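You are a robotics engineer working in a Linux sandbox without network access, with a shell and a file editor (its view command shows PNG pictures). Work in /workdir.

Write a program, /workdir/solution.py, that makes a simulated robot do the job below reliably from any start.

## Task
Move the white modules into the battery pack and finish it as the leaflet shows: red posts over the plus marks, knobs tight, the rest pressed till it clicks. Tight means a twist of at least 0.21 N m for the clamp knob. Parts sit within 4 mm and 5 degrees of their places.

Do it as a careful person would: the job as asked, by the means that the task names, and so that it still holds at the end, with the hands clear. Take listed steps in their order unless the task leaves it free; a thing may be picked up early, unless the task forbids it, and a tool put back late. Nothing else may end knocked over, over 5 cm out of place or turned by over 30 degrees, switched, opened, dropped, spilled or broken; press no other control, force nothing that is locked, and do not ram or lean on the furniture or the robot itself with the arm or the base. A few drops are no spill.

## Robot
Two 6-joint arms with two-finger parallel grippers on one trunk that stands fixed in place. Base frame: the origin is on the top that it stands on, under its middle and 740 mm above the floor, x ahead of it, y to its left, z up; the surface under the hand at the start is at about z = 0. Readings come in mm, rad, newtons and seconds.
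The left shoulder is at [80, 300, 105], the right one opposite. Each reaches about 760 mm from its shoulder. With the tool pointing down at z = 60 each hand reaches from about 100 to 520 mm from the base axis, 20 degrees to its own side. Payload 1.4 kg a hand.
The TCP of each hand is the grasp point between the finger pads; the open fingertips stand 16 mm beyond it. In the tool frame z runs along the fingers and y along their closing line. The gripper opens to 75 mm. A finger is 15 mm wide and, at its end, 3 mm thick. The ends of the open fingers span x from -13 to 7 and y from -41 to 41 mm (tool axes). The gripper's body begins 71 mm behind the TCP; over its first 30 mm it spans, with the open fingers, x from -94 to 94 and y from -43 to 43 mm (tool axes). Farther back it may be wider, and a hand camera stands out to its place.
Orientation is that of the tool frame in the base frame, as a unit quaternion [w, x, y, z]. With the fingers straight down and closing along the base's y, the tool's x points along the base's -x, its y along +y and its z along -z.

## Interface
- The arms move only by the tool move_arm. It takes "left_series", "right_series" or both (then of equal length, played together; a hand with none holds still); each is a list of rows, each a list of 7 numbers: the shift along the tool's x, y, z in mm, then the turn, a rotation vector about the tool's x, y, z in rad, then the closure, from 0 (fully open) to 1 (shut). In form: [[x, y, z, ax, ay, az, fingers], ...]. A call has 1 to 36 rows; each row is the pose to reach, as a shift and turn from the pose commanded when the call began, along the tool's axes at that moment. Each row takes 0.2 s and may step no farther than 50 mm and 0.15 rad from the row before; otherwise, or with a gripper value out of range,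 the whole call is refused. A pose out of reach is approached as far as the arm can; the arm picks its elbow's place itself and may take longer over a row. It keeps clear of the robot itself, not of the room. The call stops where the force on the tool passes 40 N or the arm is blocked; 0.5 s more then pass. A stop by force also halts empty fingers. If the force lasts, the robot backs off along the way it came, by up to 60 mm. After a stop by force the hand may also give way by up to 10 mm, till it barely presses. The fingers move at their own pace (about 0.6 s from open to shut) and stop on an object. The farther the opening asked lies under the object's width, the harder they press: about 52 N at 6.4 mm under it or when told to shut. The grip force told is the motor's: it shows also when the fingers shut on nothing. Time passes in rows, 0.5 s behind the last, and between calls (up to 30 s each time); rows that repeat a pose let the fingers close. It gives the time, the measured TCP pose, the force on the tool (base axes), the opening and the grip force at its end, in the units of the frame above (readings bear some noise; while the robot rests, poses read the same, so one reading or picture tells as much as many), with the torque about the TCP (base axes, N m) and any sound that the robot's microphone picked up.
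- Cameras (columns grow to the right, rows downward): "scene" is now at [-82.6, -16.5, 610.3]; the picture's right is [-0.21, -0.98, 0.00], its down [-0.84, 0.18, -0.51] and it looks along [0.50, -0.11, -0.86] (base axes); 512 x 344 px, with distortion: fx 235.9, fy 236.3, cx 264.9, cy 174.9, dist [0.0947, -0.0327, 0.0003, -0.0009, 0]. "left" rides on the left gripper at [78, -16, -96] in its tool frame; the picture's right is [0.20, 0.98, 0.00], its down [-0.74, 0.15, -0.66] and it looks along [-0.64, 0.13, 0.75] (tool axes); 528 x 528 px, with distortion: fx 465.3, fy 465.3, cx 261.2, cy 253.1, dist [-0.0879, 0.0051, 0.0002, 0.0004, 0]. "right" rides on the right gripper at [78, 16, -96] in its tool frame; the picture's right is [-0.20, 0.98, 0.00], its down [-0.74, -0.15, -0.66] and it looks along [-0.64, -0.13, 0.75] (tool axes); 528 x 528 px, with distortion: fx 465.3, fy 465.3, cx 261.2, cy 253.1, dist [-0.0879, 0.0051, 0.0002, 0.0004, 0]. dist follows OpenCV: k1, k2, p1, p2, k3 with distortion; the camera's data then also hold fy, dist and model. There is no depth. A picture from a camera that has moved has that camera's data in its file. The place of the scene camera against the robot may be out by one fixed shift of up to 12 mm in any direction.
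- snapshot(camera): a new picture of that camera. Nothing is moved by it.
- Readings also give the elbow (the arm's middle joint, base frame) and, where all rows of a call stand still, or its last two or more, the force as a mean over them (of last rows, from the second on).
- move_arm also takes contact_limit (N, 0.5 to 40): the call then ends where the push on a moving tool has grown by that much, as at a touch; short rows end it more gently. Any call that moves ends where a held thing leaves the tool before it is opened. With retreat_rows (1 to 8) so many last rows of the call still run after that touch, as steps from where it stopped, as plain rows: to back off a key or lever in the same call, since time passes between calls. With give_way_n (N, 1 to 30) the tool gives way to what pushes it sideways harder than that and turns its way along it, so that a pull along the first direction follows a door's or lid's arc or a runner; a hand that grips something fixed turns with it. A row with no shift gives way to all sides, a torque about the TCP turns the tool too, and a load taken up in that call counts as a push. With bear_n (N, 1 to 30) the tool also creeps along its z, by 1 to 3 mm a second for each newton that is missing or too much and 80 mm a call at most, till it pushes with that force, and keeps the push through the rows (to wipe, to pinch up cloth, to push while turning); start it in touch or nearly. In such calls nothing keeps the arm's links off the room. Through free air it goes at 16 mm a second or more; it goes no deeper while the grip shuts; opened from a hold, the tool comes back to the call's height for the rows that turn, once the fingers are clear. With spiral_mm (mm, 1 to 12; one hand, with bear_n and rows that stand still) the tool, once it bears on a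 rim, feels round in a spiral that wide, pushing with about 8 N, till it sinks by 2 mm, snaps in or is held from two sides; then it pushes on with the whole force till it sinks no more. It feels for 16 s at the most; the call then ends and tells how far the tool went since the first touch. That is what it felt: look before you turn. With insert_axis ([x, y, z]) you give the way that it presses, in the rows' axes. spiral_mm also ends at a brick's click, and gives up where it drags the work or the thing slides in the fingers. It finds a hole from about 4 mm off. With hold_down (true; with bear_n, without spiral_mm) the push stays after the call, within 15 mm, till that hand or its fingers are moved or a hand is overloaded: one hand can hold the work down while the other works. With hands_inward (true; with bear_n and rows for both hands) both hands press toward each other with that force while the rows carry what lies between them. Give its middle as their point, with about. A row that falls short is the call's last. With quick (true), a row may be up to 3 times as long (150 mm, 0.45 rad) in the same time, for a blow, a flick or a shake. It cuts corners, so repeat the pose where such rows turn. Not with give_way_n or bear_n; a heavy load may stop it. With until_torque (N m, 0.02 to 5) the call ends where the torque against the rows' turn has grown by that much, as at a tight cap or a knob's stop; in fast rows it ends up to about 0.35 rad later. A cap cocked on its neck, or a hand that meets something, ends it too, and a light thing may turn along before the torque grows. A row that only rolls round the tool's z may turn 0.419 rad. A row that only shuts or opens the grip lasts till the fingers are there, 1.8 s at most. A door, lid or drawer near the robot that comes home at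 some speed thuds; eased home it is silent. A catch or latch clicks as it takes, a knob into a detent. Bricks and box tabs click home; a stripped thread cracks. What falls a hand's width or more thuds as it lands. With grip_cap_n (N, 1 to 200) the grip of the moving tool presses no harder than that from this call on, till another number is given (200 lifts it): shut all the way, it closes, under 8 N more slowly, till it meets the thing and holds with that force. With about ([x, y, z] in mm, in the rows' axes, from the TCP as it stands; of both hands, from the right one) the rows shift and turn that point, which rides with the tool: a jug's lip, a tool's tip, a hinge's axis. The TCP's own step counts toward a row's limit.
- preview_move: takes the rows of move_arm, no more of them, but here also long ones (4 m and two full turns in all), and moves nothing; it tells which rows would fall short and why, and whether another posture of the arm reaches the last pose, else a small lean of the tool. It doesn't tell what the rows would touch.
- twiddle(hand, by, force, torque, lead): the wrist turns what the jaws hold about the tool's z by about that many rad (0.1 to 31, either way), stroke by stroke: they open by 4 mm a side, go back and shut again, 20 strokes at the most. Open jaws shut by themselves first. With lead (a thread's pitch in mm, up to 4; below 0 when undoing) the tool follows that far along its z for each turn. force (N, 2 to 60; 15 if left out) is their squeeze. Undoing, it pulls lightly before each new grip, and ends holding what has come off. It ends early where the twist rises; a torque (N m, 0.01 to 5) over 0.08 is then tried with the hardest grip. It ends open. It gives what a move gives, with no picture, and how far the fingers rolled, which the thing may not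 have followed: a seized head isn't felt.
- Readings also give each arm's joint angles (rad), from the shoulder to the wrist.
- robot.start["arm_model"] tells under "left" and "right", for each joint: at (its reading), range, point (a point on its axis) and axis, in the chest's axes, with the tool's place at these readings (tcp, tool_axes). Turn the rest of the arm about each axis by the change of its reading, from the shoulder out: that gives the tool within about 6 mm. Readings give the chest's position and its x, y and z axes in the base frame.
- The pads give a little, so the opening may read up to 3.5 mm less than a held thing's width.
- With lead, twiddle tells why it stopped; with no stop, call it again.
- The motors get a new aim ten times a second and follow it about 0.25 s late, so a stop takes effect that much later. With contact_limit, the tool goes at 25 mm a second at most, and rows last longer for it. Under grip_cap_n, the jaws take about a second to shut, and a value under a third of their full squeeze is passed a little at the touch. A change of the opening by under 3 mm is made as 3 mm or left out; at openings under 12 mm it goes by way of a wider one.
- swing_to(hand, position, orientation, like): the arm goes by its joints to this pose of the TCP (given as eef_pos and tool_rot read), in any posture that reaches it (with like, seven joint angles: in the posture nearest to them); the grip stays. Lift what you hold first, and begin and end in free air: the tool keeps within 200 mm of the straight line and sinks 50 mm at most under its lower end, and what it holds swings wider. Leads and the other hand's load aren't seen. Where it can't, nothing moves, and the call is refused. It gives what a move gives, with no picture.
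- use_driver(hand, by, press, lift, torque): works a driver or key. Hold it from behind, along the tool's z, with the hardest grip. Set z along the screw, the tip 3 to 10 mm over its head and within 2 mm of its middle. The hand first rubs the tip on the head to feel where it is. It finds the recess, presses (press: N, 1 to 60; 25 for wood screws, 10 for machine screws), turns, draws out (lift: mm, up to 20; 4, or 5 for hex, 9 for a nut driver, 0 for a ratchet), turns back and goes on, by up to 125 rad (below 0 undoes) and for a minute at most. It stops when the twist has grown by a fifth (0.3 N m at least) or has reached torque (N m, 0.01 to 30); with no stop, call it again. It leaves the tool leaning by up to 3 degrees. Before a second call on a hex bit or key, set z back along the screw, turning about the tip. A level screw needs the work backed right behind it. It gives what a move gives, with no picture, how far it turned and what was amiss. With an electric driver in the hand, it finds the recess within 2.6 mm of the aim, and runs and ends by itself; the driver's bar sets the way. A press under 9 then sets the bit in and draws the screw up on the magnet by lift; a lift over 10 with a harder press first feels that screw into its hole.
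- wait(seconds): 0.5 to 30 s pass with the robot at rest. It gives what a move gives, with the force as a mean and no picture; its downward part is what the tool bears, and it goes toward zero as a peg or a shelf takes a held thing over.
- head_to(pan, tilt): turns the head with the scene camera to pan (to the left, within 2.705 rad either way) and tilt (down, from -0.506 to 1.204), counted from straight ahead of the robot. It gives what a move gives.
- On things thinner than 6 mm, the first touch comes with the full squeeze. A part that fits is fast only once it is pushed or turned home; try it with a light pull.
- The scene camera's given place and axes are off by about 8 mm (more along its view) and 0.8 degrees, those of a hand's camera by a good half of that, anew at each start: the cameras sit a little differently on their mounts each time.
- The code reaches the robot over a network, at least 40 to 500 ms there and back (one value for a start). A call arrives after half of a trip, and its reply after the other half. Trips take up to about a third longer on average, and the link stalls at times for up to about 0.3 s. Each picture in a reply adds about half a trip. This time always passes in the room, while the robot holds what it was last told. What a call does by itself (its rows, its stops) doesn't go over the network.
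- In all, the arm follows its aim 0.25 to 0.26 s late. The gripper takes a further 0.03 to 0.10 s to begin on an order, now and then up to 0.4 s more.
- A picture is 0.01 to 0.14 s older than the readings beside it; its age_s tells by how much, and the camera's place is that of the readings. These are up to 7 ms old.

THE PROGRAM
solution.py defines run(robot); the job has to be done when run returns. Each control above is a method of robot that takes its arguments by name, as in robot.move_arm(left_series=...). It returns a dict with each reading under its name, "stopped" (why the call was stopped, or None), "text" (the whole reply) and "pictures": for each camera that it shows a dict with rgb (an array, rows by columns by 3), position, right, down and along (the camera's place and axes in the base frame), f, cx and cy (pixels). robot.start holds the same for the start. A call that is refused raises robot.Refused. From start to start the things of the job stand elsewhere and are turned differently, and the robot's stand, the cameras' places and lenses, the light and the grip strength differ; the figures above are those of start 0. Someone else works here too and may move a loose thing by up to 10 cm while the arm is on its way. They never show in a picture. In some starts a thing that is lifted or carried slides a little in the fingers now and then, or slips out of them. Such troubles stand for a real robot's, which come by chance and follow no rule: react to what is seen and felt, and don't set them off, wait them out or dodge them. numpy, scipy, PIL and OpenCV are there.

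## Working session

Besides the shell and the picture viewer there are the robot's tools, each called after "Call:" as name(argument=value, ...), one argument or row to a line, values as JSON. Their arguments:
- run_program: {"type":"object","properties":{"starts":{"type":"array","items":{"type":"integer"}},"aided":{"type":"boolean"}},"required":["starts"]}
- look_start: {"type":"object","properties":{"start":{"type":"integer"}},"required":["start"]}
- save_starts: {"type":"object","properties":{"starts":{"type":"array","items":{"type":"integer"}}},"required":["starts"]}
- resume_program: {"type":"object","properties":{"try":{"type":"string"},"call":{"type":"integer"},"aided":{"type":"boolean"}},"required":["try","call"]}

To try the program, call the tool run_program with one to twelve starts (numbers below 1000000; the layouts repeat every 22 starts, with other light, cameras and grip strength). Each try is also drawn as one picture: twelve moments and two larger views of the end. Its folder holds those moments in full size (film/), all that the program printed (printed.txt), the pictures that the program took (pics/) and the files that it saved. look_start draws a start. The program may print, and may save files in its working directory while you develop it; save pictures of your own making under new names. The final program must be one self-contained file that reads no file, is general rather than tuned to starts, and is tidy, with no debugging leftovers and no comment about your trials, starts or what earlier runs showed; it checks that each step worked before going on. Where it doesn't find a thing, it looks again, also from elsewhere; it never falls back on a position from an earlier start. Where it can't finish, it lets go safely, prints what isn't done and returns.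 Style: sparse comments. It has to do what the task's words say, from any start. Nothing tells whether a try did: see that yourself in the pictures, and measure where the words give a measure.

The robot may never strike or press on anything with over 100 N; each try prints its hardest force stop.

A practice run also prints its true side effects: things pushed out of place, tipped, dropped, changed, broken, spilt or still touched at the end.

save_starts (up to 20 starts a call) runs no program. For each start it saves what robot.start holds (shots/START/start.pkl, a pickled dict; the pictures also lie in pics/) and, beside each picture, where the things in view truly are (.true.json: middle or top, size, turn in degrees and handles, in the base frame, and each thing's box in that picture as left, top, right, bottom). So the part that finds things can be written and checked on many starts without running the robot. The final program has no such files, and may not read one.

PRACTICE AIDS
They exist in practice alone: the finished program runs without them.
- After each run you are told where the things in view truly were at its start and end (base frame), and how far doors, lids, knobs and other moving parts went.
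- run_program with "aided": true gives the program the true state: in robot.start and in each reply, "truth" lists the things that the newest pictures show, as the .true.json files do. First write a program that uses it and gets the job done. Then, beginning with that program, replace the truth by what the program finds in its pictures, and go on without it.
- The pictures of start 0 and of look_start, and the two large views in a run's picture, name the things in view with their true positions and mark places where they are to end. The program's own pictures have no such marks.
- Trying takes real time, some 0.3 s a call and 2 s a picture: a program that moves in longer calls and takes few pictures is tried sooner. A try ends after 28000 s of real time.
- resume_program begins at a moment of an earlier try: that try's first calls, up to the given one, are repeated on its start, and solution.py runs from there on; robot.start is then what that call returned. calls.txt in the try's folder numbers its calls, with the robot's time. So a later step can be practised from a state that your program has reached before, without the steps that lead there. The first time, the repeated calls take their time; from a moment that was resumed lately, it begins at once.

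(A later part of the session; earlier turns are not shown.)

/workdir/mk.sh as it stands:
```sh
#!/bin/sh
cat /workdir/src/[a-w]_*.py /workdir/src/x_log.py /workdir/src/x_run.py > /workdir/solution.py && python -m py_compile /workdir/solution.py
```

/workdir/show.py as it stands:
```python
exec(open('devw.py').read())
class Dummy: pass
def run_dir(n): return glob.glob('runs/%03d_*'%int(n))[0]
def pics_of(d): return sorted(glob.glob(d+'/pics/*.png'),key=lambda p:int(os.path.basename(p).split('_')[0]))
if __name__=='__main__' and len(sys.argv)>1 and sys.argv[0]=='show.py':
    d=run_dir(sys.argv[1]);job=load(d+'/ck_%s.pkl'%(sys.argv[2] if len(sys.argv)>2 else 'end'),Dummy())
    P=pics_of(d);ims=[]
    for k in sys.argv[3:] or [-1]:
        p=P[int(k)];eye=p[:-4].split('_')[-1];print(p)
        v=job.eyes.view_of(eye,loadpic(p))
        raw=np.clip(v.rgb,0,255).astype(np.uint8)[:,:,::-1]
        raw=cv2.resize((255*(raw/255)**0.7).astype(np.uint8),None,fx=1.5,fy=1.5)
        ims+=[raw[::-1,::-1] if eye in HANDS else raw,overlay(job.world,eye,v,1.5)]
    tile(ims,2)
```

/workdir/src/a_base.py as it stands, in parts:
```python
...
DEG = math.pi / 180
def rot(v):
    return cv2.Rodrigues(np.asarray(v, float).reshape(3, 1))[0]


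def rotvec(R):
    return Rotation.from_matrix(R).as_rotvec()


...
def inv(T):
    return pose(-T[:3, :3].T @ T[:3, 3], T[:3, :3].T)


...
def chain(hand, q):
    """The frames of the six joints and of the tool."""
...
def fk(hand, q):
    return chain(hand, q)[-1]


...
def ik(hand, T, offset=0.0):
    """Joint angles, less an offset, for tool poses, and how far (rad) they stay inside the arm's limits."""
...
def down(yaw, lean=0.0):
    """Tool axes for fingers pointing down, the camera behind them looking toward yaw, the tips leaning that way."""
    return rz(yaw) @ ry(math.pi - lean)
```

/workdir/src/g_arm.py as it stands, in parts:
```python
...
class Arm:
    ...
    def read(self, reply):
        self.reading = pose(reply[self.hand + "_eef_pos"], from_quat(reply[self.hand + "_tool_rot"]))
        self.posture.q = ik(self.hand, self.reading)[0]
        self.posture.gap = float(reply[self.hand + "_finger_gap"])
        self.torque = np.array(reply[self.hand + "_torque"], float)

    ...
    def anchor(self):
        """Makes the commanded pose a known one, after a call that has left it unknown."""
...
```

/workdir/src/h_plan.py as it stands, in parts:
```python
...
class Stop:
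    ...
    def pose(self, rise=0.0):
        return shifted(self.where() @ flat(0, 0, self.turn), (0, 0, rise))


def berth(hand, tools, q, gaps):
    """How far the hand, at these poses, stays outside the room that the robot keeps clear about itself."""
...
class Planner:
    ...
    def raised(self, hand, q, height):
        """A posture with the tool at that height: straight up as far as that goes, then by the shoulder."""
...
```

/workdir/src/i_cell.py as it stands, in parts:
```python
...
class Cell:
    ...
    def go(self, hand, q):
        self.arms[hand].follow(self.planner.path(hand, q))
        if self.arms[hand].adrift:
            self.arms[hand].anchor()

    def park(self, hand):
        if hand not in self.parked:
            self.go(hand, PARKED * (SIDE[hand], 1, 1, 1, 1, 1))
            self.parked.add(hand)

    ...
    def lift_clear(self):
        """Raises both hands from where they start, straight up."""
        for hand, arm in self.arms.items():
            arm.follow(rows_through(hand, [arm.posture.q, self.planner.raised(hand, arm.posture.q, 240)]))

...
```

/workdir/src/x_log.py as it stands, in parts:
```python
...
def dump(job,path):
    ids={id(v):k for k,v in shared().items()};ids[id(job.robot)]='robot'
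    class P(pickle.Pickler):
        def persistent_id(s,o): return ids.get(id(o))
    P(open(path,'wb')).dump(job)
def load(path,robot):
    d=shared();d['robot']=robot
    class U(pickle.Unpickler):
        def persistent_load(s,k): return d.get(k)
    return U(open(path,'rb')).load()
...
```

```bash
cd /workdir && cat src/d_view.py
```

```text
# Pictures, and the edges that a shape shows in them.

TABLE_RGB = np.array([94.0, 125.0, 155.0])


def lookup(img, uv):
    uv = np.asarray(uv, np.float32)
    grid = uv.reshape(-1, 2)
    pad = -len(grid) % 256
    grid = np.vstack([grid, np.zeros((pad + 256 * (not len(grid)), 2), np.float32)]).reshape(-1, 256, 2)
    out = cv2.remap(img, grid, None, cv2.INTER_LINEAR, borderMode=cv2.BORDER_REPLICATE)
    return out.reshape(-1, *img.shape[2:])[:uv.size // 2].reshape(*uv.shape[:-1], *img.shape[2:])


def table_colour(rgb):
    """The median colour of the blue top and the share of the picture that it fills."""
    c = rgb[::4, ::4].reshape(-1, 3).astype(float) + 10
    u, v = np.log(c[:, 0] / c[:, 1]), np.log(c[:, 2] / c[:, 1])
    blue = (v - u > 0.3) & (u > -0.75) & (u < -0.08) & (v > 0.05) & (c[:, 1] > 55)
    return (np.median(c[blue], axis=0) - 10, blue.mean()) if blue.sum() > 50 else (TABLE_RGB, 0.0)


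class View:
    def __init__(self, picture, table=None):
        rgb = np.ascontiguousarray(picture["rgb"], np.uint8)
        self.h, self.w = rgb.shape[:2]
        self.f = np.array([picture["f"], picture.get("fy", picture["f"])], float)
        self.c = np.array([picture["cx"], picture["cy"]], float)
        self.K = np.array([[self.f[0], 0, self.c[0]], [0, self.f[1], self.c[1]], [0, 0, 1]])
        dist = np.asarray(picture.get("dist", np.zeros(5)), float)
        mx, my = cv2.initUndistortRectifyMap(self.K, dist, None, self.K, (self.w, self.h), cv2.CV_32FC1)
        self.valid = ((mx > 1) & (my > 1) & (mx < self.w - 2) & (my < self.h - 2)).astype(np.float32)
        self.valid[[0, 1, -2, -1]] = self.valid[:, [0, 1, -2, -1]] = 0
        gain = (TABLE_RGB / (table_colour(rgb)[0] if table is None else table)).astype(np.float32)
        self.rgb = cv2.remap(rgb.astype(np.float32), mx, my, cv2.INTER_CUBIC, borderMode=cv2.BORDER_REPLICATE) * gain
        c = np.maximum(cv2.GaussianBlur(self.rgb, (0, 0), 0.6), 0) + 10
        u, v = np.log(c[..., 0] / c[..., 1]), np.log(c[..., 2] / c[..., 1])
        burnt = cv2.remap(rgb.min(2), mx, my, cv2.INTER_LINEAR) > 235
        self.glare = 0.7 * (cv2.remap(rgb[..., :2].min(2), mx, my, cv2.INTER_LINEAR) > 225).astype(np.float32)
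        self.hue, self.sat = np.degrees(np.arctan2(v, u)), np.where(burnt, 0, np.hypot(u, v))
        self.light = np.log(c.mean(2) / (TABLE_RGB.mean() + 10))
        axes = np.column_stack([picture["right"], picture["down"], picture["along"]])
        left, _, right = np.linalg.svd(axes)
        self.told = pose(picture["position"], left @ right)
        self.maps = {}

    def like(self, colour):
        """How well each pixel fits a colour, from 0 to 1."""
        colour = COLOUR_NAMES[colour] if not isinstance(colour, str) else colour
        if colour not in self.maps:
            hue, spread, s0, s1, l0, l1 = COLOURS[colour]
            s1 = s1 + 0.5 * np.clip(0.7 - np.exp(self.light), 0, 0.25) * (colour == "dark")
            off = np.maximum(np.abs((self.hue - hue + 180) % 360 - 180) - spread, 0) / 7
            pale = np.maximum(np.maximum(s0 - self.sat, self.sat - s1), 0) / (0.035 + 0.15 * s0)
            dim = np.maximum(np.maximum(math.log(l0 + 0.01) - self.light, self.light - math.log(l1)), 0) / 0.18
            self.maps[colour] = np.exp(-0.5 * (off ** 2 + pale ** 2 + dim ** 2)).astype(np.float32)
        return self.maps[colour]

    def likes(self, colours, uv):
        out = np.ones(uv.shape[:-1], np.float32)
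        for c in np.unique(colours):
            if c != ANY:
                out[colours == c] = lookup(np.maximum(self.like(c), self.glare) if c in METALS else self.like(c), uv[colours == c])
        return out

    def project(self, P):
        return P[..., :2] / np.maximum(P[..., 2:], 1.0) * self.f + self.c

    def rays(self, uv):
        uv = np.asarray(uv, float)
        return np.concatenate([(uv - self.c) / self.f, np.ones(uv.shape[:-1] + (1,))], -1)

    def on_level(self, camera, uv, z):
        d = self.rays(uv) @ camera[:3, :3].T
        return camera[:3, 3] + d * ((z - camera[2, 3]) / np.minimum(d[..., 2:], -0.02))


def cast(rays, camera, scene):
    """Inverse depth, colour and index of what rays (camera's frame) hit in scene, a list of (shape, pose)."""
    near = np.maximum(-(rays @ camera[2, :3]) / max(camera[2, 3], 1.0), 0)
    colour = np.where(near > 1 / 1100, TABLE, ANY)
    which = np.full(len(rays), -1)
    lengths = np.linalg.norm(rays, axis=1)
    for k, (shape, T) in enumerate(scene):
        M = inv(T) @ camera
        to = (shape.middle - M[:3, 3]) @ M[:3, :3]
        gap = to @ to - shape.radius ** 2
        rows = np.flatnonzero(rays @ to > math.sqrt(gap) * lengths) if gap > 0 else np.arange(len(rays))
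        if len(rows):
            w, solid = shape.cast(M[:3, 3], rays[rows] @ M[:3, :3].T)
            hit = w > near[rows]
            rows = rows[hit]
            near[rows], colour[rows], which[rows] = w[hit], shape.colours[solid[hit]], k
    return near, colour, which


class Edges:
    """Points on the edges that scene[index] shows, with their normals in the picture and the colours beside them."""

    def __init__(self, view, camera, scene, index, step=4.0, most=700, border=0):
        shape, T = scene[index]
        M = inv(camera) @ T
        front = shape.planes[:, :3] @ inv(M)[:3, 3] > shape.planes[:, 3]
        a, b, f1, f2, crease = shape.edges.T
        P = apply(M, shape.corners)
        ids = np.flatnonzero(((front[f1] != front[f2]) | (front[f1] & (crease > 0))) & (np.maximum(P[a, 2], P[b, 2]) > 30))
        A, B = P[a[ids]], P[b[ids]]
        za, zb = np.maximum(A[:, 2], 30), np.maximum(B[:, 2], 30)
        t0, t1 = (za - A[:, 2]) / (zb - A[:, 2] + 1e-9), 1 - (zb - B[:, 2]) / (za - B[:, 2] + 1e-9)
        count = np.linalg.norm(view.project(A + t1[:, None] * (B - A)) - view.project(A + t0[:, None] * (B - A)), axis=1) / step
        count = np.where(count > 0.35, np.clip(np.round(count), 1, 400), 0).astype(int)
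        k = np.repeat(np.arange(len(ids)), count)
        s = (np.arange(count.sum()) - (np.cumsum(count) - count)[k] + 0.5) / count[k]
        edge, t = ids[k], t0[k] + (t1 - t0)[k] * s * za[k] / (s * za[k] + (1 - s) * zb[k])
        along = P[b[edge]] - P[a[edge]]
        Q = P[a[edge]] + t[:, None] * along
        uv = view.project(Q)
        d = view.project(Q + 1e-3 * along) - uv
        normal = np.column_stack([-d[:, 1], d[:, 0]]) / (np.linalg.norm(d, axis=1, keepdims=True) + 1e-12)
        keep = (Q[:, 2] > 30) & (uv.min(1) > -border) & (uv[:, 0] < view.w + border) & (uv[:, 1] < view.h + border)
        keep = np.flatnonzero(keep if border else keep & (lookup(view.valid, uv) > 0.99))
        edge, t, Q, uv, normal = edge[keep], t[keep], Q[keep], uv[keep], normal[keep]

        reach = np.array([0, -0.7, 0.7, -2.2, 2.2])[:, None, None]
        near, colour, which = (v.reshape(5, -1) for v in cast(view.rays(uv + reach * normal).reshape(-1, 3), camera, scene))
        own = 1 / Q[:, 2]
        kink = np.abs(near[1] + near[2] - 2 * own) * view.f[0] / (0.7 * own)
        keep = (near[0] < 1 / (Q[:, 2] - 0.3)) & ((which[1] == index) | (which[2] == index))
        keep &= (near[3:].max(0) < 1 / (Q[:, 2] - 4)) | np.all((which[3:] == index) | (near[3:] < own), axis=0)
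        keep &= (colour[1] != colour[2]) | (kink > 0.5)
        keep &= (colour[3] != colour[4]) | (colour[1] == colour[2])
        keep &= (colour[1] == colour[3]) & (colour[2] == colour[4])
        keep = np.flatnonzero(keep)
        self.thinned = max(1.0, len(keep) / most)
        keep = keep[(np.arange(min(most, len(keep))) * self.thinned).astype(int)]
        self.edge, self.t, self.uv, self.normal = edge[keep], t[keep], uv[keep], normal[keep]
        self.points = apply(inv(M), Q[keep])
        self.left, self.right = colour[3, keep], colour[4, keep]
        self.telling = self.left != self.right
        self.length = step * self.thinned

    def __len__(self):
        return len(self.t)

    def search(self, view, reach, keep=3):
        """The likeliest places of each edge along its normal, and how well they fit."""
        s = np.arange(-reach - 3, reach + 3.1, 0.5)
        line = self.uv[:, None] + s[None, :, None] * self.normal[:, None]
        aside = 1.2 * self.normal[:, None, ::-1] * (1, -1)
        rgb = (lookup(view.rgb, line) + lookup(view.rgb, line + aside) + lookup(view.rgb, line - aside)) / 3
        grad = np.linalg.norm(rgb[:, 7:-1 - 2] + rgb[:, 6:-2 - 2] - rgb[:, 4:-4 - 2] - rgb[:, 3:-5 - 2], axis=2) / 3
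        line, s = line[:, 5:-5], s[6:-6]
        level = rgb[:, 6:-6].mean(2)
        before, here, after = grad[:, :-2], grad[:, 1:-1], grad[:, 2:]
        line = line[:, 1:-1]
        off = 2.5 * self.normal[:, None]
        score = (view.likes(self.left, line - off) + 0.02) * (view.likes(self.right, line + off) + 0.02)
        rising = np.sign(rgb[:, 8:-4].sum(2) - rgb[:, 4:-8].sum(2))
        score[rising * (SHADE[self.right] - SHADE[self.left])[:, None] == -2] = 0
        floor = (2.5 + 0.04 * level) ** 2
        score = score * here ** 2 / (here ** 2 + floor * np.where(self.telling, 4, 1)[:, None])
        score *= (here >= before) & (here > after) & (lookup(view.valid, line) > 0.99)
        place = s + 0.25 * np.clip((after - before) / np.maximum(2 * here - before - after, 1e-6), -1, 1)
        best = np.argsort(-score, axis=1)[:, :keep]
        self.found, self.score = np.take_along_axis(place, best, 1), np.take_along_axis(score, best, 1)
        self.score[~self.telling] *= 0.5
        return self

    def errors(self, view, M, sigma):
        """The points in the camera's frame at pose M, how far each lies off its found edge, and its weight."""
        Q = apply(M, self.points)
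        r = self.found - np.sum((view.project(Q) - self.uv) * self.normal, axis=1)[:, None]
        w = self.score * np.exp(-0.5 * (r / sigma) ** 2)
        total = w.sum(1)
        return Q, (w * r).sum(1) / (total + 1e-9), total / (total + 0.15)

    def jacobian(self, view, Q, about=0.0):
        """Derivatives of the errors by a shift and a turn of the points, in the camera's frame."""
        g = self.normal * view.f / Q[:, 2:]
        g = np.column_stack([g, -np.sum(g * Q[:, :2], axis=1) / Q[:, 2]])
        return np.hstack([g, np.cross(Q - about, g)])

    def agreement(self, view, uv, gap=2.5):
        """How well the colours beside the edges fit if these stand at uv (edges by guesses by 2), for each guess."""
        k = self.telling
        off = gap * self.normal[k][:, None]
        fit = view.likes(self.left[k], uv[k] - off) * view.likes(self.right[k], uv[k] + off)
        swapped = view.likes(self.left[k], uv[k] + off) * view.likes(self.right[k], uv[k] - off)
        inside = lookup(view.valid, uv[k])
        return ((fit - 0.7 * swapped * fit) * inside).sum(0) / (0.5 * inside.sum(0) + 0.5 * k.sum() + 1e-6)
```

```bash
cd /workdir && ls runs | tr '\n' ' ' && echo && grep -H -i "left the tool\|slipped" runs/*/dbg.txt | grep STOPPED | cut -c1-150
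```

```text
002_start1 003_start0 004_start0 005_start10 005_start17 005_start3 005_start5 006_start5 007_start0 008_start0 009_start0 010_start17 010_start5 011_start17 012_start17 013_start17 014_start17 015_start17 016_start17 017_start17 018_start17 019_start17 020_start17 021_start17 022_start17 023_start17 024_start17 025_start0 025_start10 025_start3 025_start6 026_start22 026_start23 026_start24 026_start26 026_start27 026_start30 026_start33 026_start34 026_start36 026_start38 026_start41 028_start27 028_start39 029_start22 029_start24 029_start3 029_start36 x027_start39 
runs/021_start17/dbg.txt:573 STOPPED stopped in row 30 (right hand): the held thing left the tool; the commanded pose is now the measured one
runs/029_start22/dbg.txt:298 STOPPED stopped in row 6 (right hand): the held thing left the tool
runs/029_start22/dbg.txt:704 STOPPED stopped in row 6 (right hand): the held thing left the tool
runs/029_start3/dbg.txt:618 STOPPED stopped in row 36 (right hand): the held thing left the tool
runs/029_start36/dbg.txt:72 STOPPED stopped in row 7 (left hand): the held thing left the tool
runs/029_start36/dbg.txt:291 STOPPED stopped in row 24 (right hand): the held thing left the tool
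```

```bash
cd /workdir && cat rp.py && cat sim.py && cat exp1.py | head -30
```

```text
# rp.py RUN ck upto [calls to draw]: replays logged replies through the present code
import sys
exec(open('devw.py').read())
class Done(BaseException): pass
class Replay:
    class Refused(Exception): pass
    def __init__(s,d,n,upto):
        s.d=d;s.calls=pickle.load(open(d+'/log.pkl','rb'))[1];s.upto=upto
        C=[l.split() for l in open(d+'/calls.txt') if l.split()[0].isdigit()]
        s.base=int(C[-1][0])-len(s.calls);s.n=n
        P=sorted(glob.glob(d+'/pics/*.png'),key=lambda p:int(os.path.basename(p).split('_')[0]))
        S=[s.base+i+1 for i,c in enumerate(s.calls) if c[0]=='snapshot'];s.pics=dict(zip(S,P[-len(S):]))
    def __getattr__(s,name):
        if name.startswith('__'): raise AttributeError(name)
        def f(**kw):
            s.hook(s.n)
            if s.n>=s.upto: raise Done()
            c=s.calls[s.n-s.base];s.n+=1
            if c[0]!=name: print('DIVERGED at',s.n,c[0],name);raise Done()
            r=dict(c[2])
            if name=='snapshot': r['pictures']={c[1]['camera']:loadpic(s.pics[s.n])};s.last=(s.n,c[1]['camera'])
            return r
        return f
def replay(run,ck,upto,draw=(),each=None,scale=1.2):
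    d='runs/'+run;R=Replay(d,ck,upto);R.last=(0,None);job=load(d+'/ck_%d.pkl'%ck,R);ims=[]
    take=job.eyes.view_of
    def view_of(eye,p): R.view=take(eye,p);return R.view
    job.eyes.view_of=view_of
    def hook(n):
        if each: each(n,job,R)
        if R.last[0]==n and n in draw:
            im=overlay(job.world,R.last[1],R.view,scale);cv2.putText(im,str(n),(3,14),0,0.5,(0,255,255),1);ims.append(im)
    R.hook=hook
    globals()['dbg']=lambda *a:print(R.n,*a)
    try: job.work()
    except Done: pass
    if ims: tile(ims,min(len(ims),2 if scale>1 else 3))
    return job
if sys.argv[0]=='rp.py':
    def each(n,job,R):
        c=R.calls[n-R.base-1];hand=next((h for h in HANDS if h+'_series' in c[1]),None)
        if hand: T=job.world.tool(hand);print(n,hand,len(c[1][hand+'_series']),'tool',T[:3,3],'z',T[:3,2]*10,'F',c[2][hand+'_contact_force'],'gap',c[2][hand+'_finger_gap'],'q',job.world.arms[hand].q/DEG)
        else: print(n,c[0])
    job=replay(sys.argv[1],int(sys.argv[2]),int(sys.argv[3]),[int(a) for a in sys.argv[4:]],each)
import sys
ARGS=sys.argv[1:];sys.argv=['x']
exec(open('show.py').read())
def first_ck(d): return min((p for p in glob.glob(d+'/ck_*.pkl') if 'end' not in p),key=lambda p:int(p.split('_')[-1][:-4]))
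HOOK=lambda *a:None
def simulate(job,verbose=False):
    W=job.world;out=[]
    for h in HANDS: W.arms[h].q=PARKED*(SIDE[h],1,1,1,1,1)
    job.steps=leaflet_steps()
    for seats in job.steps:
        kind=seats[0].kind;line=[]
        while True:
            free=[s for s in seats if not s.thing]
            loose=[t for t in W.all(kind) if t.loose]
            if not free or not loose: break
            routes=[(job.route(t,free),t) for t in loose];ok=[(r,t) for r,t in routes if r]
            if not ok and len(line)<8 and (dr:=job.planner.drag(loose[0],[])):
                line.append('drag%d/%d'%(angle_between(dr[1].T,dr[1].entry)/DEG,np.linalg.norm(dr[2])));loose[0].T=shifted(loose[0].T,dr[2]);continue
            if not ok:
                for _,t in routes:
                    HOOK(job,t,free)
                    line.append('NONE(%d,%d,%d)'%(*t.T[:2,3],yaw_of(t.T)/DEG));s=free.pop();s.thing=t;t.T=job.seat_pose(s);t.loose=False
                break
            r,t=min(ok,key=lambda o:o[0][0]);txt='%.0f'%r[0]
            for leg in range(6):
                if r is None: txt+='LOST';r=(0,0,0,Stop(lambda:job.seat_pose(free[0]),seat=free[0]))
                else: txt+=('' if r[2] in kind.grasps else '*')+r[1][0].upper()+('%d'%(math.acos(-(t.T@r[2].T)[2,2])/DEG) if verbose else '')
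                t.T=r[3].pose()
                if r[3].seat: r[3].seat.thing=t;t.loose=False;break
                txt+='s' if r[3].base else '(%d,%d)'%tuple(t.T[:2,3]) if verbose else 'u' if r[3].cost else 't'
                r=job.route(t,free)
            else: txt+='LOOP';free[0].thing=t;t.T=job.seat_pose(free[0]);t.loose=False
            line.append(txt)
        out.append(kind.name.split()[-1][:4]+' '+' '.join(line))
    return ' | '.join(out)
DIRS=sorted(glob.glob('runs/026_*'))+['runs/025_start3','runs/025_start6','runs/025_start10']
if __name__=='__main__' and ARGS:
    part=ARGS[0]
    for k,d in enumerate(DIRS):
        if (part in '01' and k%2==int(part)) or d.split('start')[-1] in ARGS and len(part)>0 and part not in '01':
            job=load(first_ck(d),Dummy());t0=time.time()
            print(d.split('start')[-1],'missing',[k.name for k in job.eyes.missing()],simulate(job,'v' in ARGS),'%.0fs'%(time.time()-t0),flush=True)
job.survey() if not job.world.things else None
W=job.world
def trial(x,lean,skew,z=41):
    hand='left'
    opts=[]
    for t in W.all(MODULE):
        for sg in (1,-1):
            for g in pinches((0,sg*x,z),X,50,(lean,-lean)):
                c=pose((0,sg*x,z));g2=Grasp(c@flat(0,0,skew*DEG)@inv(c)@g.T,50)
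                T=t.T@g2.T
                if T[:2,2]@(t.T[:2,3]-T[:2,3])<0 and lean and x: continue
                opts.append((min(job.planner.margin(hand,T),0.3)*30+min(job.planner.room(hand,T,75,job.planner.obstacles(without=t)),8),t,g2,g))
    s,t,g2,g=max(opts,key=lambda o:o[0])
    arm=job.take_up(hand);arm.closure=0
    job.travel(hand,job.backed_off(hand,t.T@g2.T,70));job.see_target(hand,t,spread((2,2,0),(0,0,2)))
    arm.move(job.backed_off(hand,t.T@g2.T,40));job.see_target(hand,t,spread((.5,.5,0),(0,0,.5)))
    arm.move(t.T@g2.T,10);arm.settle(t.T@g2.T,FINGERTIPS,1.3,3)
    T0=t.T;arm.grip(0);g0=arm.posture.gap
    job.robot.wait(seconds=1);arm.grip(0)
    W.loosen(t.at,spread((8,8,0),(0,0,12)));v=job.eyes.take(hand);sh=W.fit(hand,v,t,least=FITS)
    dbg('trial',x,lean,skew,'score %.1f'%s,'gap',g0,arm.posture.gap,'fit',sh,mmdeg(difference(t.T,T0)),'rel',mmdeg(difference(inv(t.T@g.T)@arm.tool,np.eye(4))))
    W.attach(t,hand,g);low=arm.tool;T1=W.where(t)
    arm.move(shifted(low,(0,0,25)),10,touching=True);r0=t.T
    W.loosen(t.at,spread((3,1,3),(2,8,2)),t.T[:3,3]);sh=W.fit(hand,job.eyes.take(hand),t,least=FITS)
    dbg('   lifted',sh,mmdeg(difference(t.T,r0)),arm.posture.gap,'tilt %.1f'%(math.acos(W.where(t)[2,2])/DEG),W.where(t)[:3,3])
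    job.robot.wait(seconds=10);r0=t.T
    W.loosen(t.at,spread((3,1,3),(2,8,2)),t.T[:3,3]);sh=W.fit(hand,job.eyes.take(hand),t,least=FITS)
    dbg('   10 s later',sh,mmdeg(difference(t.T,r0)),arm.posture.gap)
    arm.move(low,6,push=2);Wt=W.where(t)
    W.detach(t,flat(*Wt[:2,3],yaw_of(Wt)),spread((3,3,0.1),(0.1,0.1,3)),None);arm.relax();arm.grip(75)
```

```bash
cd /workdir && for x in "029_start22 298" "029_start22 704" "029_start3 618" "029_start36 72" "029_start36 291"; do set -- $x; echo "== $x"; awk -v n=$2 '$1>=n-8 && $1<=n+30' runs/$1/dbg.txt | cut -c1-170 | head -16; done; python - <<'E'
import pickle,numpy as np
np.set_printoptions(precision=0,suppress=True)
for r,n in (("029_start22",298),("029_start22",704),("029_start3",618),("029_start36",72),("029_start36",291)):
    C=pickle.load(open(f'runs/{r}/log.pkl','rb'))[1]
    print(r,n)
    for i in range(n-5,n):
        name,kw,rep,_=C[i]
        h=next((h for h in('left','right') if h+'_series' in kw),None)
        if h: print('  ',i+1,h,len(kw[h+'_series']),'t %.1f'%rep['t'],np.array(rep[h+'_eef_pos']),rep[h+'_finger_gap'],rep.get('heard'))
        else: print('  ',i+1,name,'t %.1f'%rep['t'],rep.get('heard'))
E
```

```text
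== 029_start22 298
290 ---
290 costs [0.6]
290 pick clamp frame right lean 16 gap 74 [ 479.5 -138.    13.6] 
297 at grasp [0.8 0.9 1.6 | -0.0 -0.1 0.1] gap 53.5 54
298 STOPPED stopped in row 6 (right hand): the held thing left the tool
299 TROUBLE the right arm was stopped: stopped in row 6 (right hand): the held thing left the tool; the commanded pose is now the measured one
301 ---
303 search ['clamp frame'] [ 480. -140.    0.]
303 costs [0.6]
303 pick clamp frame right lean 16 gap 74 [ 477.2 -138.2   13.9] 
310 at grasp [-0.0 -0.7 0.4 | 0.0 -0.2 -0.3] gap 53.3 54
312 ---
312 put clamp frame [ 0.  0. 68.] lean 16 [ 270.4 -152.7   67.9]
318 helper [-1.1 0.0 0.1 | -0.2 -0.2 0.0]
324 over [-0.0 0.2 19.1 | 0.0 0.2 -0.2] down [0.1 0.2 0.1 | 0.3 0.0 -0.1] []
326 press 8 [ 269.3 -153.4   85.2] []
== 029_start22 704
701 at grasp [-0.1 -0.8 -1.0 | -0.1 -0.3 -0.0] gap 21.2 21.8
703 ---
703 put cell monitor [-75. -94.  12.] lean 1 [ 370.2 -220.    11.7]
704 STOPPED stopped in row 6 (right hand): the held thing left the tool
705 TROUBLE the right arm was stopped: stopped in row 6 (right hand): the held thing left the tool; the commanded pose is now the measured one
706 ---
710 search ['cell monitor'] [130.  40.   0.]
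714 search ['cell monitor'] [ 90. 160.   0.]
714 costs [16.9]
716 pick cell monitor left lean 1 gap 63 [ 68.3 147.2  11.2] MAKESHIFT [12.  -1.  24.6] 0
726 TROUBLE the fingers do not get round the cell monitor
727 ---
727 costs [18.3]
728 pick cell monitor right lean 22 gap 56 [ 68.3 147.2  10.1] MAKESHIFT [12.  -1.  24.6] 0
733 TROUBLE the cell monitor is not where it was
734 ---
== 029_start3 618
615 at grasp [1.5 1.1 -2.1 | -0.4 0.1 0.2] gap 19.1 19.8
617 ---
617 put busbar link None lean 20 [120.  70.   0.]
618 STOPPED stopped in row 36 (right hand): the held thing left the tool
619 TROUBLE the right arm was stopped: stopped in row 36 (right hand): the held thing left the tool; the commanded pose is now the measured one
621 ---
624 search ['busbar link'] [120.  80.   0.]
624 costs [0.5]
624 pick busbar link left lean 10 gap 40 [118.8  73.5  -0. ] 
633 at grasp [-0.6 -0.0 -0.3 | 0.0 -0.1 -0.1] gap 19.1 19.8
635 ---
635 put busbar link [-66.   43.   70.5] lean 11 [391.  119.2  70.2]
644 over [1.0 0.5 13.8 | 0.0 -0.2 0.1] down [0.4 0.9 1.2 | 0.3 -0.2 -0.1] []
645 press 8 [390.4 121.5  96.5] []
646 press 12 [390.3 121.8  95.9] []
647 press 16 [389.9 122.3  94.8] []
== 029_start36 72
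69 at grasp [0.4 -0.2 0.8 | 0.1 0.1 0.1] gap 49.8 50
71 ---
71 put module [-99.   0.  10.] lean 0 [356.5 381.7   9.6]
72 STOPPED stopped in row 7 (left hand): the held thing left the tool
73 TROUBLE the left arm was stopped: stopped in row 7 (left hand): the held thing left the tool; the commanded pose is now the measured one
74 ---
76 search ['module'] [300. 590.   0.]
76 costs [0.4, 0.3]
76 pick module left lean 0 gap 70 [156.3 603.7  -0. ] 
83 at grasp [0.3 0.7 0.2 | -0.0 0.1 -0.0] gap 49.8 50
85 ---
85 put module [-99.   0.  10.] lean 0 [356.5 381.7   9.6]
91 over [0.1 0.5 20.9 | 0.0 0.0 0.0] down [-0.6 2.2 -0.2 | -0.1 -0.1 0.0] []
92 press 8 [357.6 382.   59.9] []
96 ---
96 costs [0.4]
== 029_start36 291
288 at grasp [-0.0 0.6 0.5 | 0.0 0.1 0.0] gap 12.6 13.4
290 ---
290 put cooling spacer None lean 10 [170.  70.   0.]
291 STOPPED stopped in row 24 (right hand): the held thing left the tool
292 TROUBLE the right arm was stopped: stopped in row 24 (right hand): the held thing left the tool; the commanded pose is now the measured one
294 ---
297 search ['cooling spacer'] [170.  80.   0.]
297 costs [0.4]
297 pick cooling spacer left lean 10 gap 33 [178.3  92.9  -0.1] 
306 at grasp [0.7 -0.6 -2.2 | 0.2 0.1 0.1] gap 12.4 13.4
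308 ---
308 put cooling spacer [132.   0.  10.] lean 10 [364.9 151.1  10. ]
318 over [-0.9 -0.3 60.4 | 0.0 0.1 0.0] down [1.3 0.4 -1.3 | 0.2 -0.5 0.1] []
319 press 8 [361.4 151.6  90.4] []
029_start22 298Traceback (most recent call last):
  File "<stdin>", line 10, in <module>
KeyError: 't'
```

```bash
cd /workdir && python - <<'E'
import pickle,numpy as np
np.set_printoptions(precision=0,suppress=True)
for r,n in (("029_start22",298),("029_start22",704),("029_start3",618),("029_start36",72),("029_start36",291)):
    C=pickle.load(open(f'runs/{r}/log.pkl','rb'))[1]
    print(r,n)
    for i in range(n-4,n+1):
        name,kw,rep,_=C[i]
        h=next((h for h in('left','right') if h+'_series' in kw),kw.get('hand'))
        if h: print('  ',i+1,name,h,len(kw.get(h+'_series',[])),'t %.1f'%rep['t'],np.array(rep[h+'_eef_pos']),rep[h+'_finger_gap'],rep.get('heard'))
        else: print('  ',i+1,name)
E
grep -c "" runs/029_start*/dbg.txt; grep -h "load " runs/029_start*/dbg.txt runs/028*/dbg.txt | cut -c1-120 | head -30
```

```text
029_start22 298
   295 move_arm right 6 t 623.5 [ 474. -142.   28.] 74.5 None
   296 snapshot
   297 move_arm right 1 t 625.2 [ 474. -142.   28.] 53.5 None
   298 move_arm right 6 t 626.9 [ 477. -142.   54.] 7.3 None
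   299 swing_to right 0 t 627.6 [ 478. -142.   54.] 0.0 None
029_start22 704
   701 move_arm right 1 t 1567.0 [136.  19.  57.] 21.2 None
   702 move_arm right 6 t 1568.7 [136.  21.  80.] 21.2 None
   703 snapshot
   704 move_arm right 28 t 1570.8 [136.   9. 173.] 0.0 None
   705 swing_to right 0 t 1571.5 [136.   9. 173.] 0.0 None
029_start3 618
   615 move_arm right 1 t 1603.8 [ 588. -397.   34.] 19.1 None
   616 move_arm right 6 t 1605.9 [ 585. -396.   49.] 19.1 None
   617 snapshot
   618 move_arm right 36 t 1615.2 [125.  80.  72.] 0.0 None
   619 swing_to right 0 t 1616.3 [126.  80.  73.] 0.0 None
029_start36 72
   69 move_arm left 1 t 199.6 [147. 600.  54.] 49.8 None
   70 move_arm left 6 t 201.6 [148. 600.  70.] 49.8 None
   71 snapshot
   72 move_arm left 29 t 204.4 [147. 591. 188.] 0.0 None
   73 swing_to left 0 t 205.3 [147. 591. 188.] 0.0 None
029_start36 291
   288 move_arm right 1 t 644.9 [ 397. -176.   86.] 12.6 None
   289 move_arm right 8 t 647.3 [ 396. -177.  111.] 12.6 None
   290 snapshot
   291 move_arm right 28 t 653.9 [173.  79. 127.] 0.0 None
   292 swing_to right 0 t 654.8 [174.  79. 127.] 0.0 None
runs/029_start22/dbg.txt:526
runs/029_start24/dbg.txt:317
runs/029_start3/dbg.txt:286
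runs/029_start36/dbg.txt:370
239 load 0.3 0.40 11.5 [0.7 -0.6 -0.2 | 0.6 0.6 0.1]
241 load 4.0 0.51 3.6 [-0.1 -1.5 5.4 | 1.2 -1.4 0.6]
682 load 0.3 0.47 3.7 [-0.2 -0.4 -1.4 | 0.5 -1.2 0.5]
685 load 4.0 0.74 0.9 [3.7 0.1 4.5 | -0.1 7.1 -0.0]
164 load 0.3 0.49 13.4 [-3.3 2.2 1.1 | -2.2 -2.2 -0.6]
166 load 0.3 0.41 8.6 [1.5 0.1 -0.9 | -0.1 1.6 0.0]
168 load 0.3 0.43 0.7 [0.1 -0.0 0.0 | 0.0 0.2 -0.1]
209 load 0.3 0.48 2.4 [-0.4 0.2 0.3 | -0.3 -0.2 -0.1]
211 load 0.3 0.47 1.3 [-0.2 0.2 0.1 | -0.2 -0.1 -0.1]
253 load 0.3 0.48 10.0 [-0.1 2.6 -0.3 | -2.0 0.0 -1.1]
255 load 0.3 0.46 3.2 [0.1 -0.5 -0.1 | 0.3 0.0 0.1]
649 load 0.3 0.47 0.1 [0.0 0.0 -0.1 | -0.0 -0.1 0.0]
712 load 0.3 0.42 2.7 [-1.4 -0.3 -1.1 | 0.4 -1.8 0.3]
715 load 4.0 0.46 2.8 [5.8 0.7 6.8 | -0.8 11.0 -0.4]
717 load 0.3 0.39 0.3 [-0.1 0.2 -0.1 | -0.2 -0.2 -0.2]
814 load 0.3 0.46 3.1 [-0.1 -0.2 -0.5 | 0.2 -0.8 0.0]
54 load 4.0 0.70 0.8 [-0.3 -0.3 3.0 | 0.4 -0.7 -0.2]
100 load 4.0 0.73 2.9 [-0.5 -0.4 6.6 | 0.4 -1.3 -0.0]
294 load 0.3 0.44 3.8 [0.0 -0.5 0.0 | 0.4 -0.0 0.2]
667 load 0.3 0.50 0.3 [0.1 0.1 -0.1 | -0.1 0.3 0.1]
708 load 0.3 0.38 1.9 [-0.1 0.0 0.3 | -0.1 0.4 -0.1]
776 load 0.3 0.43 2.1 [-0.1 -0.0 0.8 | 0.2 1.0 0.3]
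779 load 4.0 0.60 2.3 [-1.8 0.4 2.7 | -0.8 -4.5 -0.8]
148 load 4.0 0.64 4.6 [-0.1 0.3 0.4 | 1.4 0.0 1.2]
203 load 0.3 0.45 1.6 [-0.4 -0.1 0.1 | 0.1 -0.2 0.2]
205 load 0.3 0.49 0.1 [-0.0 0.1 0.0 | -0.0 -0.0 0.0]
224 load 4.0 0.51 1.9 [-0.8 -1.2 2.3 | 1.0 -1.0 0.8]
226 load 0.3 0.49 3.3 [0.3 0.1 0.4 | -0.1 -0.0 -0.1]
245 load 0.3 0.38 0.4 [-0.2 0.1 0.1 | -0.1 -0.1 0.1]
247 load 4.0 0.52 2.8 [-0.5 -1.7 0.4 | 1.6 -0.2 0.6]
```

```bash
cd /workdir && ls *.py | tr '\n' ' '; grep -l preview_move *.py; grep -h "KEYS" runs/029_start36/dbg.txt | cut -c1-420 | head -5; cat devw.py | head -40
```

```text
crop.py dev.py devw.py e1.py ed.py exp1.py exp2.py fitgeo.py fitshow.py kin0.py mont.py parts0.py plot.py pv.py rp.py show.py sim.py solution.py t1.py t10.py t11.py t12.py t13.py t14.py t15.py t16.py t17.py t18.py t2.py t20.py t21.py t22.py t23.py t24.py t25.py t26.py t27.py t28.py t29.py t3.py t30.py t31.py t32.py t33.py t34.py t35.py t36.py t37.py t38.py t39.py t4.py t40.py t41.py t5.py t6.py t7.py t8.py t9.py x_explore_old.py exp2.py
586 KEYS {'heard': 'snap'}
609 KEYS {'heard': 'snap'}
632 KEYS {'heard': 'snap'}
652 KEYS {'heard': 'snap'}
696 KEYS {'heard': 'snap'}
exec(open('fitgeo.py').read())
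def world_from(r):
    W=World()
    for h in HANDS: W.arms[h].q=ik(h,reading(r,h))[0];W.arms[h].gap=r[h+'_finger_gap']
    return W
def overlay(W,eye,view,scale=2,extra=()):
    im=cv2.resize(np.clip(view.rgb,0,255).astype(np.uint8)[:,:,::-1].copy(),None,fx=scale,fy=scale,interpolation=cv2.INTER_CUBIC)
    C=W.camera(eye)[0];sc=W.scene(eye)
    for k,t in enumerate(W.things):
        E=Edges(view,C,sc,k,step=2.5 if eye=='scene' else 4,most=600)
        for p in E.uv: cv2.circle(im,(int((p[0]+0.5)*scale*16-8),int((p[1]+0.5)*scale*16-8)),10,(0,255,255),-1,cv2.LINE_AA,4)
    if eye in HANDS: im=im[::-1,::-1].copy()
    for t,txt in extra:
        p=view.project(apply(inv(C)@W.where(t),t.shape.middle))
        if eye in HANDS: p=np.array([view.w,view.h])-p
        cv2.putText(im,txt,(int(p[0]*scale)+8,int(p[1]*scale)-8),0,0.4,(0,255,0),1)
    return im
def tile(ims,cols,out='v/m.png'):
    ims=list(ims);H=max(i.shape[0] for i in ims);Wd=max(i.shape[1] for i in ims)
    ims=[cv2.copyMakeBorder(i,0,H-i.shape[0],0,Wd-i.shape[1],cv2.BORDER_CONSTANT) for i in ims]
    while len(ims)%cols: ims.append(np.zeros_like(ims[0]))
    cv2.imwrite(out,np.vstack([np.hstack(ims[i:i+cols]) for i in range(0,len(ims),cols)]))
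KN={'pack chassis':CHASSIS,'pack module':MODULE,'cooling spacer':SPACER,'clamp frame':FRAME,'clamp knob':KNOB,'busbar link':LINK}
def truth_pose(t):
    T=flat(*t['centre'][:2],t['yaw']*DEG,t['foot_top_z'][0])
    return T@pose((0,24,0)) if t['name']=='pack chassis' else T
def load_truth(s):
    out={}
    for c in ('scene','left','right'):
        d=json.load(open(f'shots/{s}/pics/000_{c}.true.json'))
        for t in d if isinstance(d,list) else d.get('things',d): out[tuple(t['centre'])]=t
    return list(out.values())
def add_truth(W,truth,sd=spread((0.4,0.4,0.1),(0.1,0.1,0.4))):
    for t in truth:
        if t['name'] in KN: W.add(KN[t['name']],truth_pose(t),sd)
```

```bash
cd /workdir && cat exp2.py; cat t41.py; python - <<'E'
import pickle,numpy as np
for r in ('029_start36','029_start22'):
    C=pickle.load(open(f'runs/{r}/log.pkl','rb'))[1]
    seen=0
    for i,(name,kw,rep,_) in enumerate(C):
        ks=[k for k in rep if 'reach' in k or 'joints allow' in k or 'stops so' in k]
        if ks and seen<4: seen+=1;print(r,i+1,{k:rep[k] for k in ks})
E
```

```text
rng=np.random.default_rng(2)
job.lift_clear();job.park('right');job.park('left')
hand='left';arm=job.arms[hand]
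job.go(hand,np.array([-0.6,0.1,1.3,1.3,0,0.]))
C=arm.command;out=[]
def row(T,c):
    D=inv(C)@T;return [*D[:3,3].tolist(),*rotvec(D[:3,:3]).tolist(),c]
def gap(q):
    fr=chain(hand,q)
    return min(gap_between(s,F,o,G,80) for s,F in list(zip(LINKS,fr))[3:]+[(CASING,fr[-1]),(fingers_shape(50),fr[-1])] for o,G in ((TRUNK,np.eye(4)),(LINKS[0],fr[0])))
n=0;q0=ik(hand,C)[0]
while n<700:
    centre=np.array([60,300,0.]) if n%2 else np.zeros(3)
    a=rng.uniform(-2.0,1.6) if n%2 else rng.uniform(-0.6,1.9)
    d=np.array([math.cos(a),math.sin(a),0]);z=rng.uniform(18,70)
    p=centre+d*130+(0,0,z)
    b=math.atan2(p[1]-300,p[0]-60)
    R=rot(np.append(rng.normal(size=2)*0.35,0))@down(b+rng.uniform(-1.9,1.9))
    rs=np.arange(260,20,-4.)
    Ts=np.array([pose(centre+d*r+(0,0,z),R) for r in rs]);qs,ms=ik(hand,Ts)
    if ms[0]<0.1: continue
    k=next((k for k in range(0,len(rs),2) if ms[k]<0.06 or gap(qs[k])<28),None)
    if not k or ms[k]<0.1 or gap(qs[k])>=28: continue
    last=k
    while last<min(k+27,len(rs)-1) and ms[last+1]>0.05: last+=1
    if last-k<8: continue
    up=job.planner.raised(hand,qs[0],200)
    path=[q0+s*(up-q0) for s in (0.25,0.5,0.75,1)]+[(up+qs[0])/2,qs[0],qs[k//2]]+list(qs[k:last+1])
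    c=float(rng.choice([0,0.35,0.7]))
    try: r=robot.robot.preview_move(left_series=[row(fk(hand,x),c) for x in path])
    except robot.Refused as e: print(e);continue
    out.append((np.array(path),c,r['text']));n+=1
pickle.dump(out,open('probe.pkl','wb'))
import sys,re;sys.argv=['x']
exec(open('rp.py').read())
def detail(hand,T,gap,qo):
    q=ik(hand,T)[0]
    fingers=np.vstack([FINGER_BALLS*(1,s,1,1)+(0,s*gap/2,0,0) for s in BOTH]);balls=np.vstack([fingers,HAND_BALLS*(1,SIDE[hand],1,1)])
    P=apply(T,balls[:,:3]);out=[]
    oh='left' if hand=='right' else 'right'
    for name,F,rods in (('fix',np.eye(4),FIXED_RODS),('own',chain(hand,q)[1],SHOULDER_RODS),('other',chain(oh,qo)[1],SHOULDER_RODS)):
        for i,(a,b,r) in enumerate(rods):
            a,b=apply(F,a),apply(F,b);al=b-a;off=P-a-np.clip((P-a)@al/(al@al),0,1)[:,None]*al;d=np.linalg.norm(off,axis=1)-balls[:,3]-r
            out.append((round(d.min(),1),name,i,int(d.argmin())))
    fr=chain(hand,q)
    return sorted(out)[:2],'wrist',fr[3][:3,3],fr[4][:3,3],'q',q/DEG
def go(run,ck,upto):
    cmd={}
    def each(n,job,R):
        if n>=upto: return
        c=R.calls[n-R.base];hand=next((h for h in HANDS if h+'_series' in c[1]),None)
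        k=[k for k in c[2] if 'out of reach' in k]
        if k:
            print('#',run,n+1,c[2][k[0]]);row=int(re.findall(r'row (\d+)',c[2][k[0]])[0])
            rows=c[1][hand+'_series']
            for i in sorted({max(row-2,0),row-1,len(rows)-1}):
                r=rows[i];T=job.arms[hand].command@pose(r[:3],rot(r[3:6]))
                print('#  ',i+1,T[:3,3],*detail(hand,T,c[2][hand+'_finger_gap'],job.arms[hand].other.posture.q))
            print('#   end',*detail(hand,pose(c[2][hand+'_eef_pos'],from_quat(c[2][hand+'_tool_rot'])),c[2][hand+'_finger_gap'],job.arms[hand].other.posture.q))
    replay(run,ck,upto,[],each)
for a in [('029_start36',760,787),('029_start24',789,810),('029_start3',776,792)]: go(*a)
029_start36 1 {"left joints allow a turn about the tool's z of": [2.094, -2.094]}
029_start36 2 {"right joints allow a turn about the tool's z of": [2.094, -2.094]}
029_start36 3 {"left joints allow a turn about the tool's z of": [2.094, -2.094]}
029_start36 4 {"right joints allow a turn about the tool's z of": [2.094, -2.094]}
029_start22 1 {"left joints allow a turn about the tool's z of": [2.094, -2.094]}
029_start22 2 {"right joints allow a turn about the tool's z of": [3.316, -0.873]}
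029_start22 3 {"left joints allow a turn about the tool's z of": [2.094, -2.094]}
029_start22 4 {"right joints allow a turn about the tool's z of": [2.094, -2.094]}
```

```bash
cd /workdir && cat > exp3.py <<'E'
rng=np.random.default_rng(2)
job.lift_clear();job.park('right');job.park('left')
L,Rr=job.arms['left'],job.arms['right']
job.go('left',np.array([0.6,0.1,1.3,1.3,0,0.]))
def probe(tag):
    r0=robot.wait(seconds=0.5)['left_eef_pos']
    rows=[[0,-30,-20,0,0,0,0],[0,-60,-40,0,0,0,0],[0,-30,-20,0,0,0,0],[0,-10,-7,0,0,0,0],[0,0,0,0,0,0,0],[0,0,0,0,0,0,0]]
    r=robot.move_arm(left_series=rows);print(tag,r0,r['left_eef_pos'])
probe('first');probe('nothing')
Rr.anchor();probe('swing other');probe('nothing')
r=robot.move_arm(right_series=[[0,0,-10*k,0,0,0.05*k,0] for k in range(1,5)],contact_limit=0.5,until_torque=0.02);print(r['stopped']);probe('stop other');probe('nothing')
robot.head_to(pan=0.3,tilt=1.0);probe('head')
L.read(robot.wait(seconds=0.5));Rr.read(robot.wait(seconds=0.5));L.anchor();Rr.anchor()
job.parked.clear();job.park('left');job.park('right')
hand='right';arm=Rr
job.go(hand,np.array([0.6,-0.2,1.5,1.3,0,0.]))
C=arm.command;out=[]
def row(T,c):
    D=inv(C)@T;return [*D[:3,3].tolist(),*rotvec(D[:3,:3]).tolist(),c]
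n=0;q0=ik(hand,C)[0]
while n<260:
    centre=np.array([60,300,0.]);a=rng.uniform(-1.3,0.3);d=np.array([math.cos(a),math.sin(a),0]);z=rng.uniform(18,130)
    b=math.atan2(600,100)
    R=rot(np.append(rng.normal(size=2)*0.5,0))@down(b+rng.uniform(-1.9,1.9))
    if R[2,2]>-0.45: continue
    rs=np.arange(400,20,-7.)
    Ts=np.array([pose(centre+d*r+(0,0,z),R) for r in rs]);qs,ms=ik(hand,Ts)
    def near(q):
        fr=chain(hand,q);return min(np.linalg.norm(F[:2,3]-centre[:2]) for F in fr[3:])
    k=next((k for k in range(len(rs)) if ms[k]>0.08 and near(qs[k])<260),None)
    if k is None or near(qs[k])<200: continue
    last=k
    while last<min(k+27,len(rs)-1) and ms[last+1]>0.05: last+=1
    if last-k<8 or near(qs[last])>150 or (berth(hand,Ts[k:k+8],qs[k:k+8],50)<15).any(): continue
    up=job.planner.raised(hand,qs[k],200)
    path=[q0+s*(up-q0) for s in (0.25,0.5,0.75,1)]+[(up+qs[k])/2]+list(qs[k:last+1])
    c=float(rng.choice([0,0.35,0.7]))
    try: r=robot.robot.preview_move(right_series=[row(fk(hand,x),c) for x in path])
    except robot.Refused as e: print(e);continue
    out.append((np.array(path),c,r['text']));n+=1
pickle.dump((L.posture.q,out),open('probe.pkl','wb'))
E
echo '{"exp":"exp3.py"}' > cfg.json; ./mk.sh
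```

```text
(no output)
```

Call:
run_program(
  starts=[0],
)

```text
start 0: the program ran to its end; ended at 173 s after 289 calls; force stops 0; side effects: none; picture: runs/030_start0/film.png
truly, at the start (base frame, mm): pack chassis middle [293.0, -150.0, 42.0], turned 95.0 degrees; pack module middle [167.0, 98.0, 36.0], turned -110.0 degrees; pack module middle [284.0, 208.0, 36.0], turned -100.0 degrees; pack module middle [427.0, 112.0, 36.0], turned -103.0 degrees; pack module middle [636.0, 200.0, 36.0], turned -49.0 degrees; cooling spacer middle [449.0, -369.0, 47.0], turned -94.0 degrees; cooling spacer middle [446.0, -413.0, 47.0], turned -94.0 degrees; cooling spacer middle [443.0, -457.0, 47.0], turned -94.0 degrees; cooling spacer middle [441.0, -501.0, 47.0], turned -94.0 degrees; cooling spacer middle [438.0, -545.0, 47.0], turned -94.0 degrees; clamp frame middle [477.0, -137.0, 18.0], turned -97.0 degrees; clamp knob middle [348.0, -430.0, 15.0], turned 135.0 degrees; clamp knob middle [306.0, -609.0, 15.0], turned 11.0 degrees; busbar link middle [395.0, -650.0, 9.0], turned -166.0 degrees; busbar link middle [250.0, -429.0, 9.0], turned -180.0 degrees; busbar link middle [604.0, -516.0, 9.0], turned 148.0 degrees
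truly, at the end (base frame, mm): pack chassis middle [293.0, -150.0, 42.0], turned 95.0 degrees; pack module middle [167.0, 98.0, 36.0], turned -110.0 degrees; pack module middle [284.0, 208.0, 36.0], turned -100.0 degrees; pack module middle [427.0, 112.0, 36.0], turned -103.0 degrees; pack module middle [636.0, 200.0, 36.0], turned -49.0 degrees; cooling spacer middle [449.0, -369.0, 47.0], turned -94.0 degrees; cooling spacer middle [446.0, -413.0, 47.0], turned -94.0 degrees; cooling spacer middle [443.0, -457.0, 47.0], turned -94.0 degrees; cooling spacer middle [441.0, -501.0, 47.0], turned -94.0 degrees; cooling spacer middle [438.0, -545.0, 47.0], turned -94.0 degrees; clamp frame middle [477.0, -137.0, 18.0], turned -97.0 degrees; clamp knob middle [348.0, -430.0, 15.0], turned 135.0 degrees; busbar link middle [250.0, -429.0, 9.0], turned -180.0 degrees; busbar link middle [604.0, -516.0, 9.0], turned 148.0 degrees; terminal cap middle [256.0, -540.0, 11.0], turned 158.0 degrees; cell monitor middle [255.0, 301.0, 14.0], turned 66.0 degrees
first [341.1, 492.3, 231.1] [336.7, 491.5, 233.2]
nothing [337.5, 491.9, 232.6] [336.8, 490.6, 233.7]
swing other [336.9, 490.7, 233.5] [336.8, 490.4, 231.7]
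nothing [337.1, 490.7, 231.7] [336.6, 492.2, 235.3]
stopped in row 1 (right hand): the force on the tool changed by as much as was asked; the commanded pose now lies on the row's line, as far along as the tool got
stop other [336.9, 492.1, 235.4] [333.5, 491.4, 238.5]
nothing [333.8, 491.5, 238.3] [333.0, 490.3, 235.9]
head [333.3, 490.6, 235.8] [331.9, 489.9, 236.7]
29 calls 112s {'move_arm': 21, 'wait': 5, 'swing_to': 1, 'head_to': 0}
```

```bash
cd /workdir && cat > t42.py <<'E'
import sys,re;sys.argv=['x']
exec(open('devw.py').read())
qo,out=pickle.load(open('runs/030_start0/probe.pkl','rb'))
print(qo/DEG,len(out))
from collections import Counter
print(Counter(re.sub(r'[-\d.]+','#',t)[:230] for _,_,t in out).most_common(6))
print(out[0][2][:700])
E
python t42.py
```

```text
[77.34 -2.94 57.19 74.64 -0.52 -0.27] 260
[('every row is in reach', 61), ('right hand would fall short: row # (row #: the arm would meet the other arm; short by # mm and # rad; no clear posture reaches the last pose from here; it does with the tool turned by [#, #, #] rad about the base axes)', 22), ('right hand would fall short: row #, # (row #: the arm would meet the other arm; short by # mm and # rad; no clear posture reaches the last pose from here; it does with the tool turned by [#, #, #] rad about the base axes)', 15), ('right hand would fall short: row #, #, #, # (row #: the arm would meet the other arm; short by # mm and # rad; no clear posture reaches the last pose from here)', 10), ('right hand would fall short: row #, #, #, #, # (row #: the arm would meet the other arm; short by # mm and # rad; no clear posture reaches the last pose from here; it does with the tool turned by [#, #, #] rad about the base axes)', 10), ("right hand would fall short: row #, #, # (row #: the arm would meet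 the robot's body; short by # mm and # rad; no clear posture reaches the last pose from here)", 10)]
every row is in reach
```

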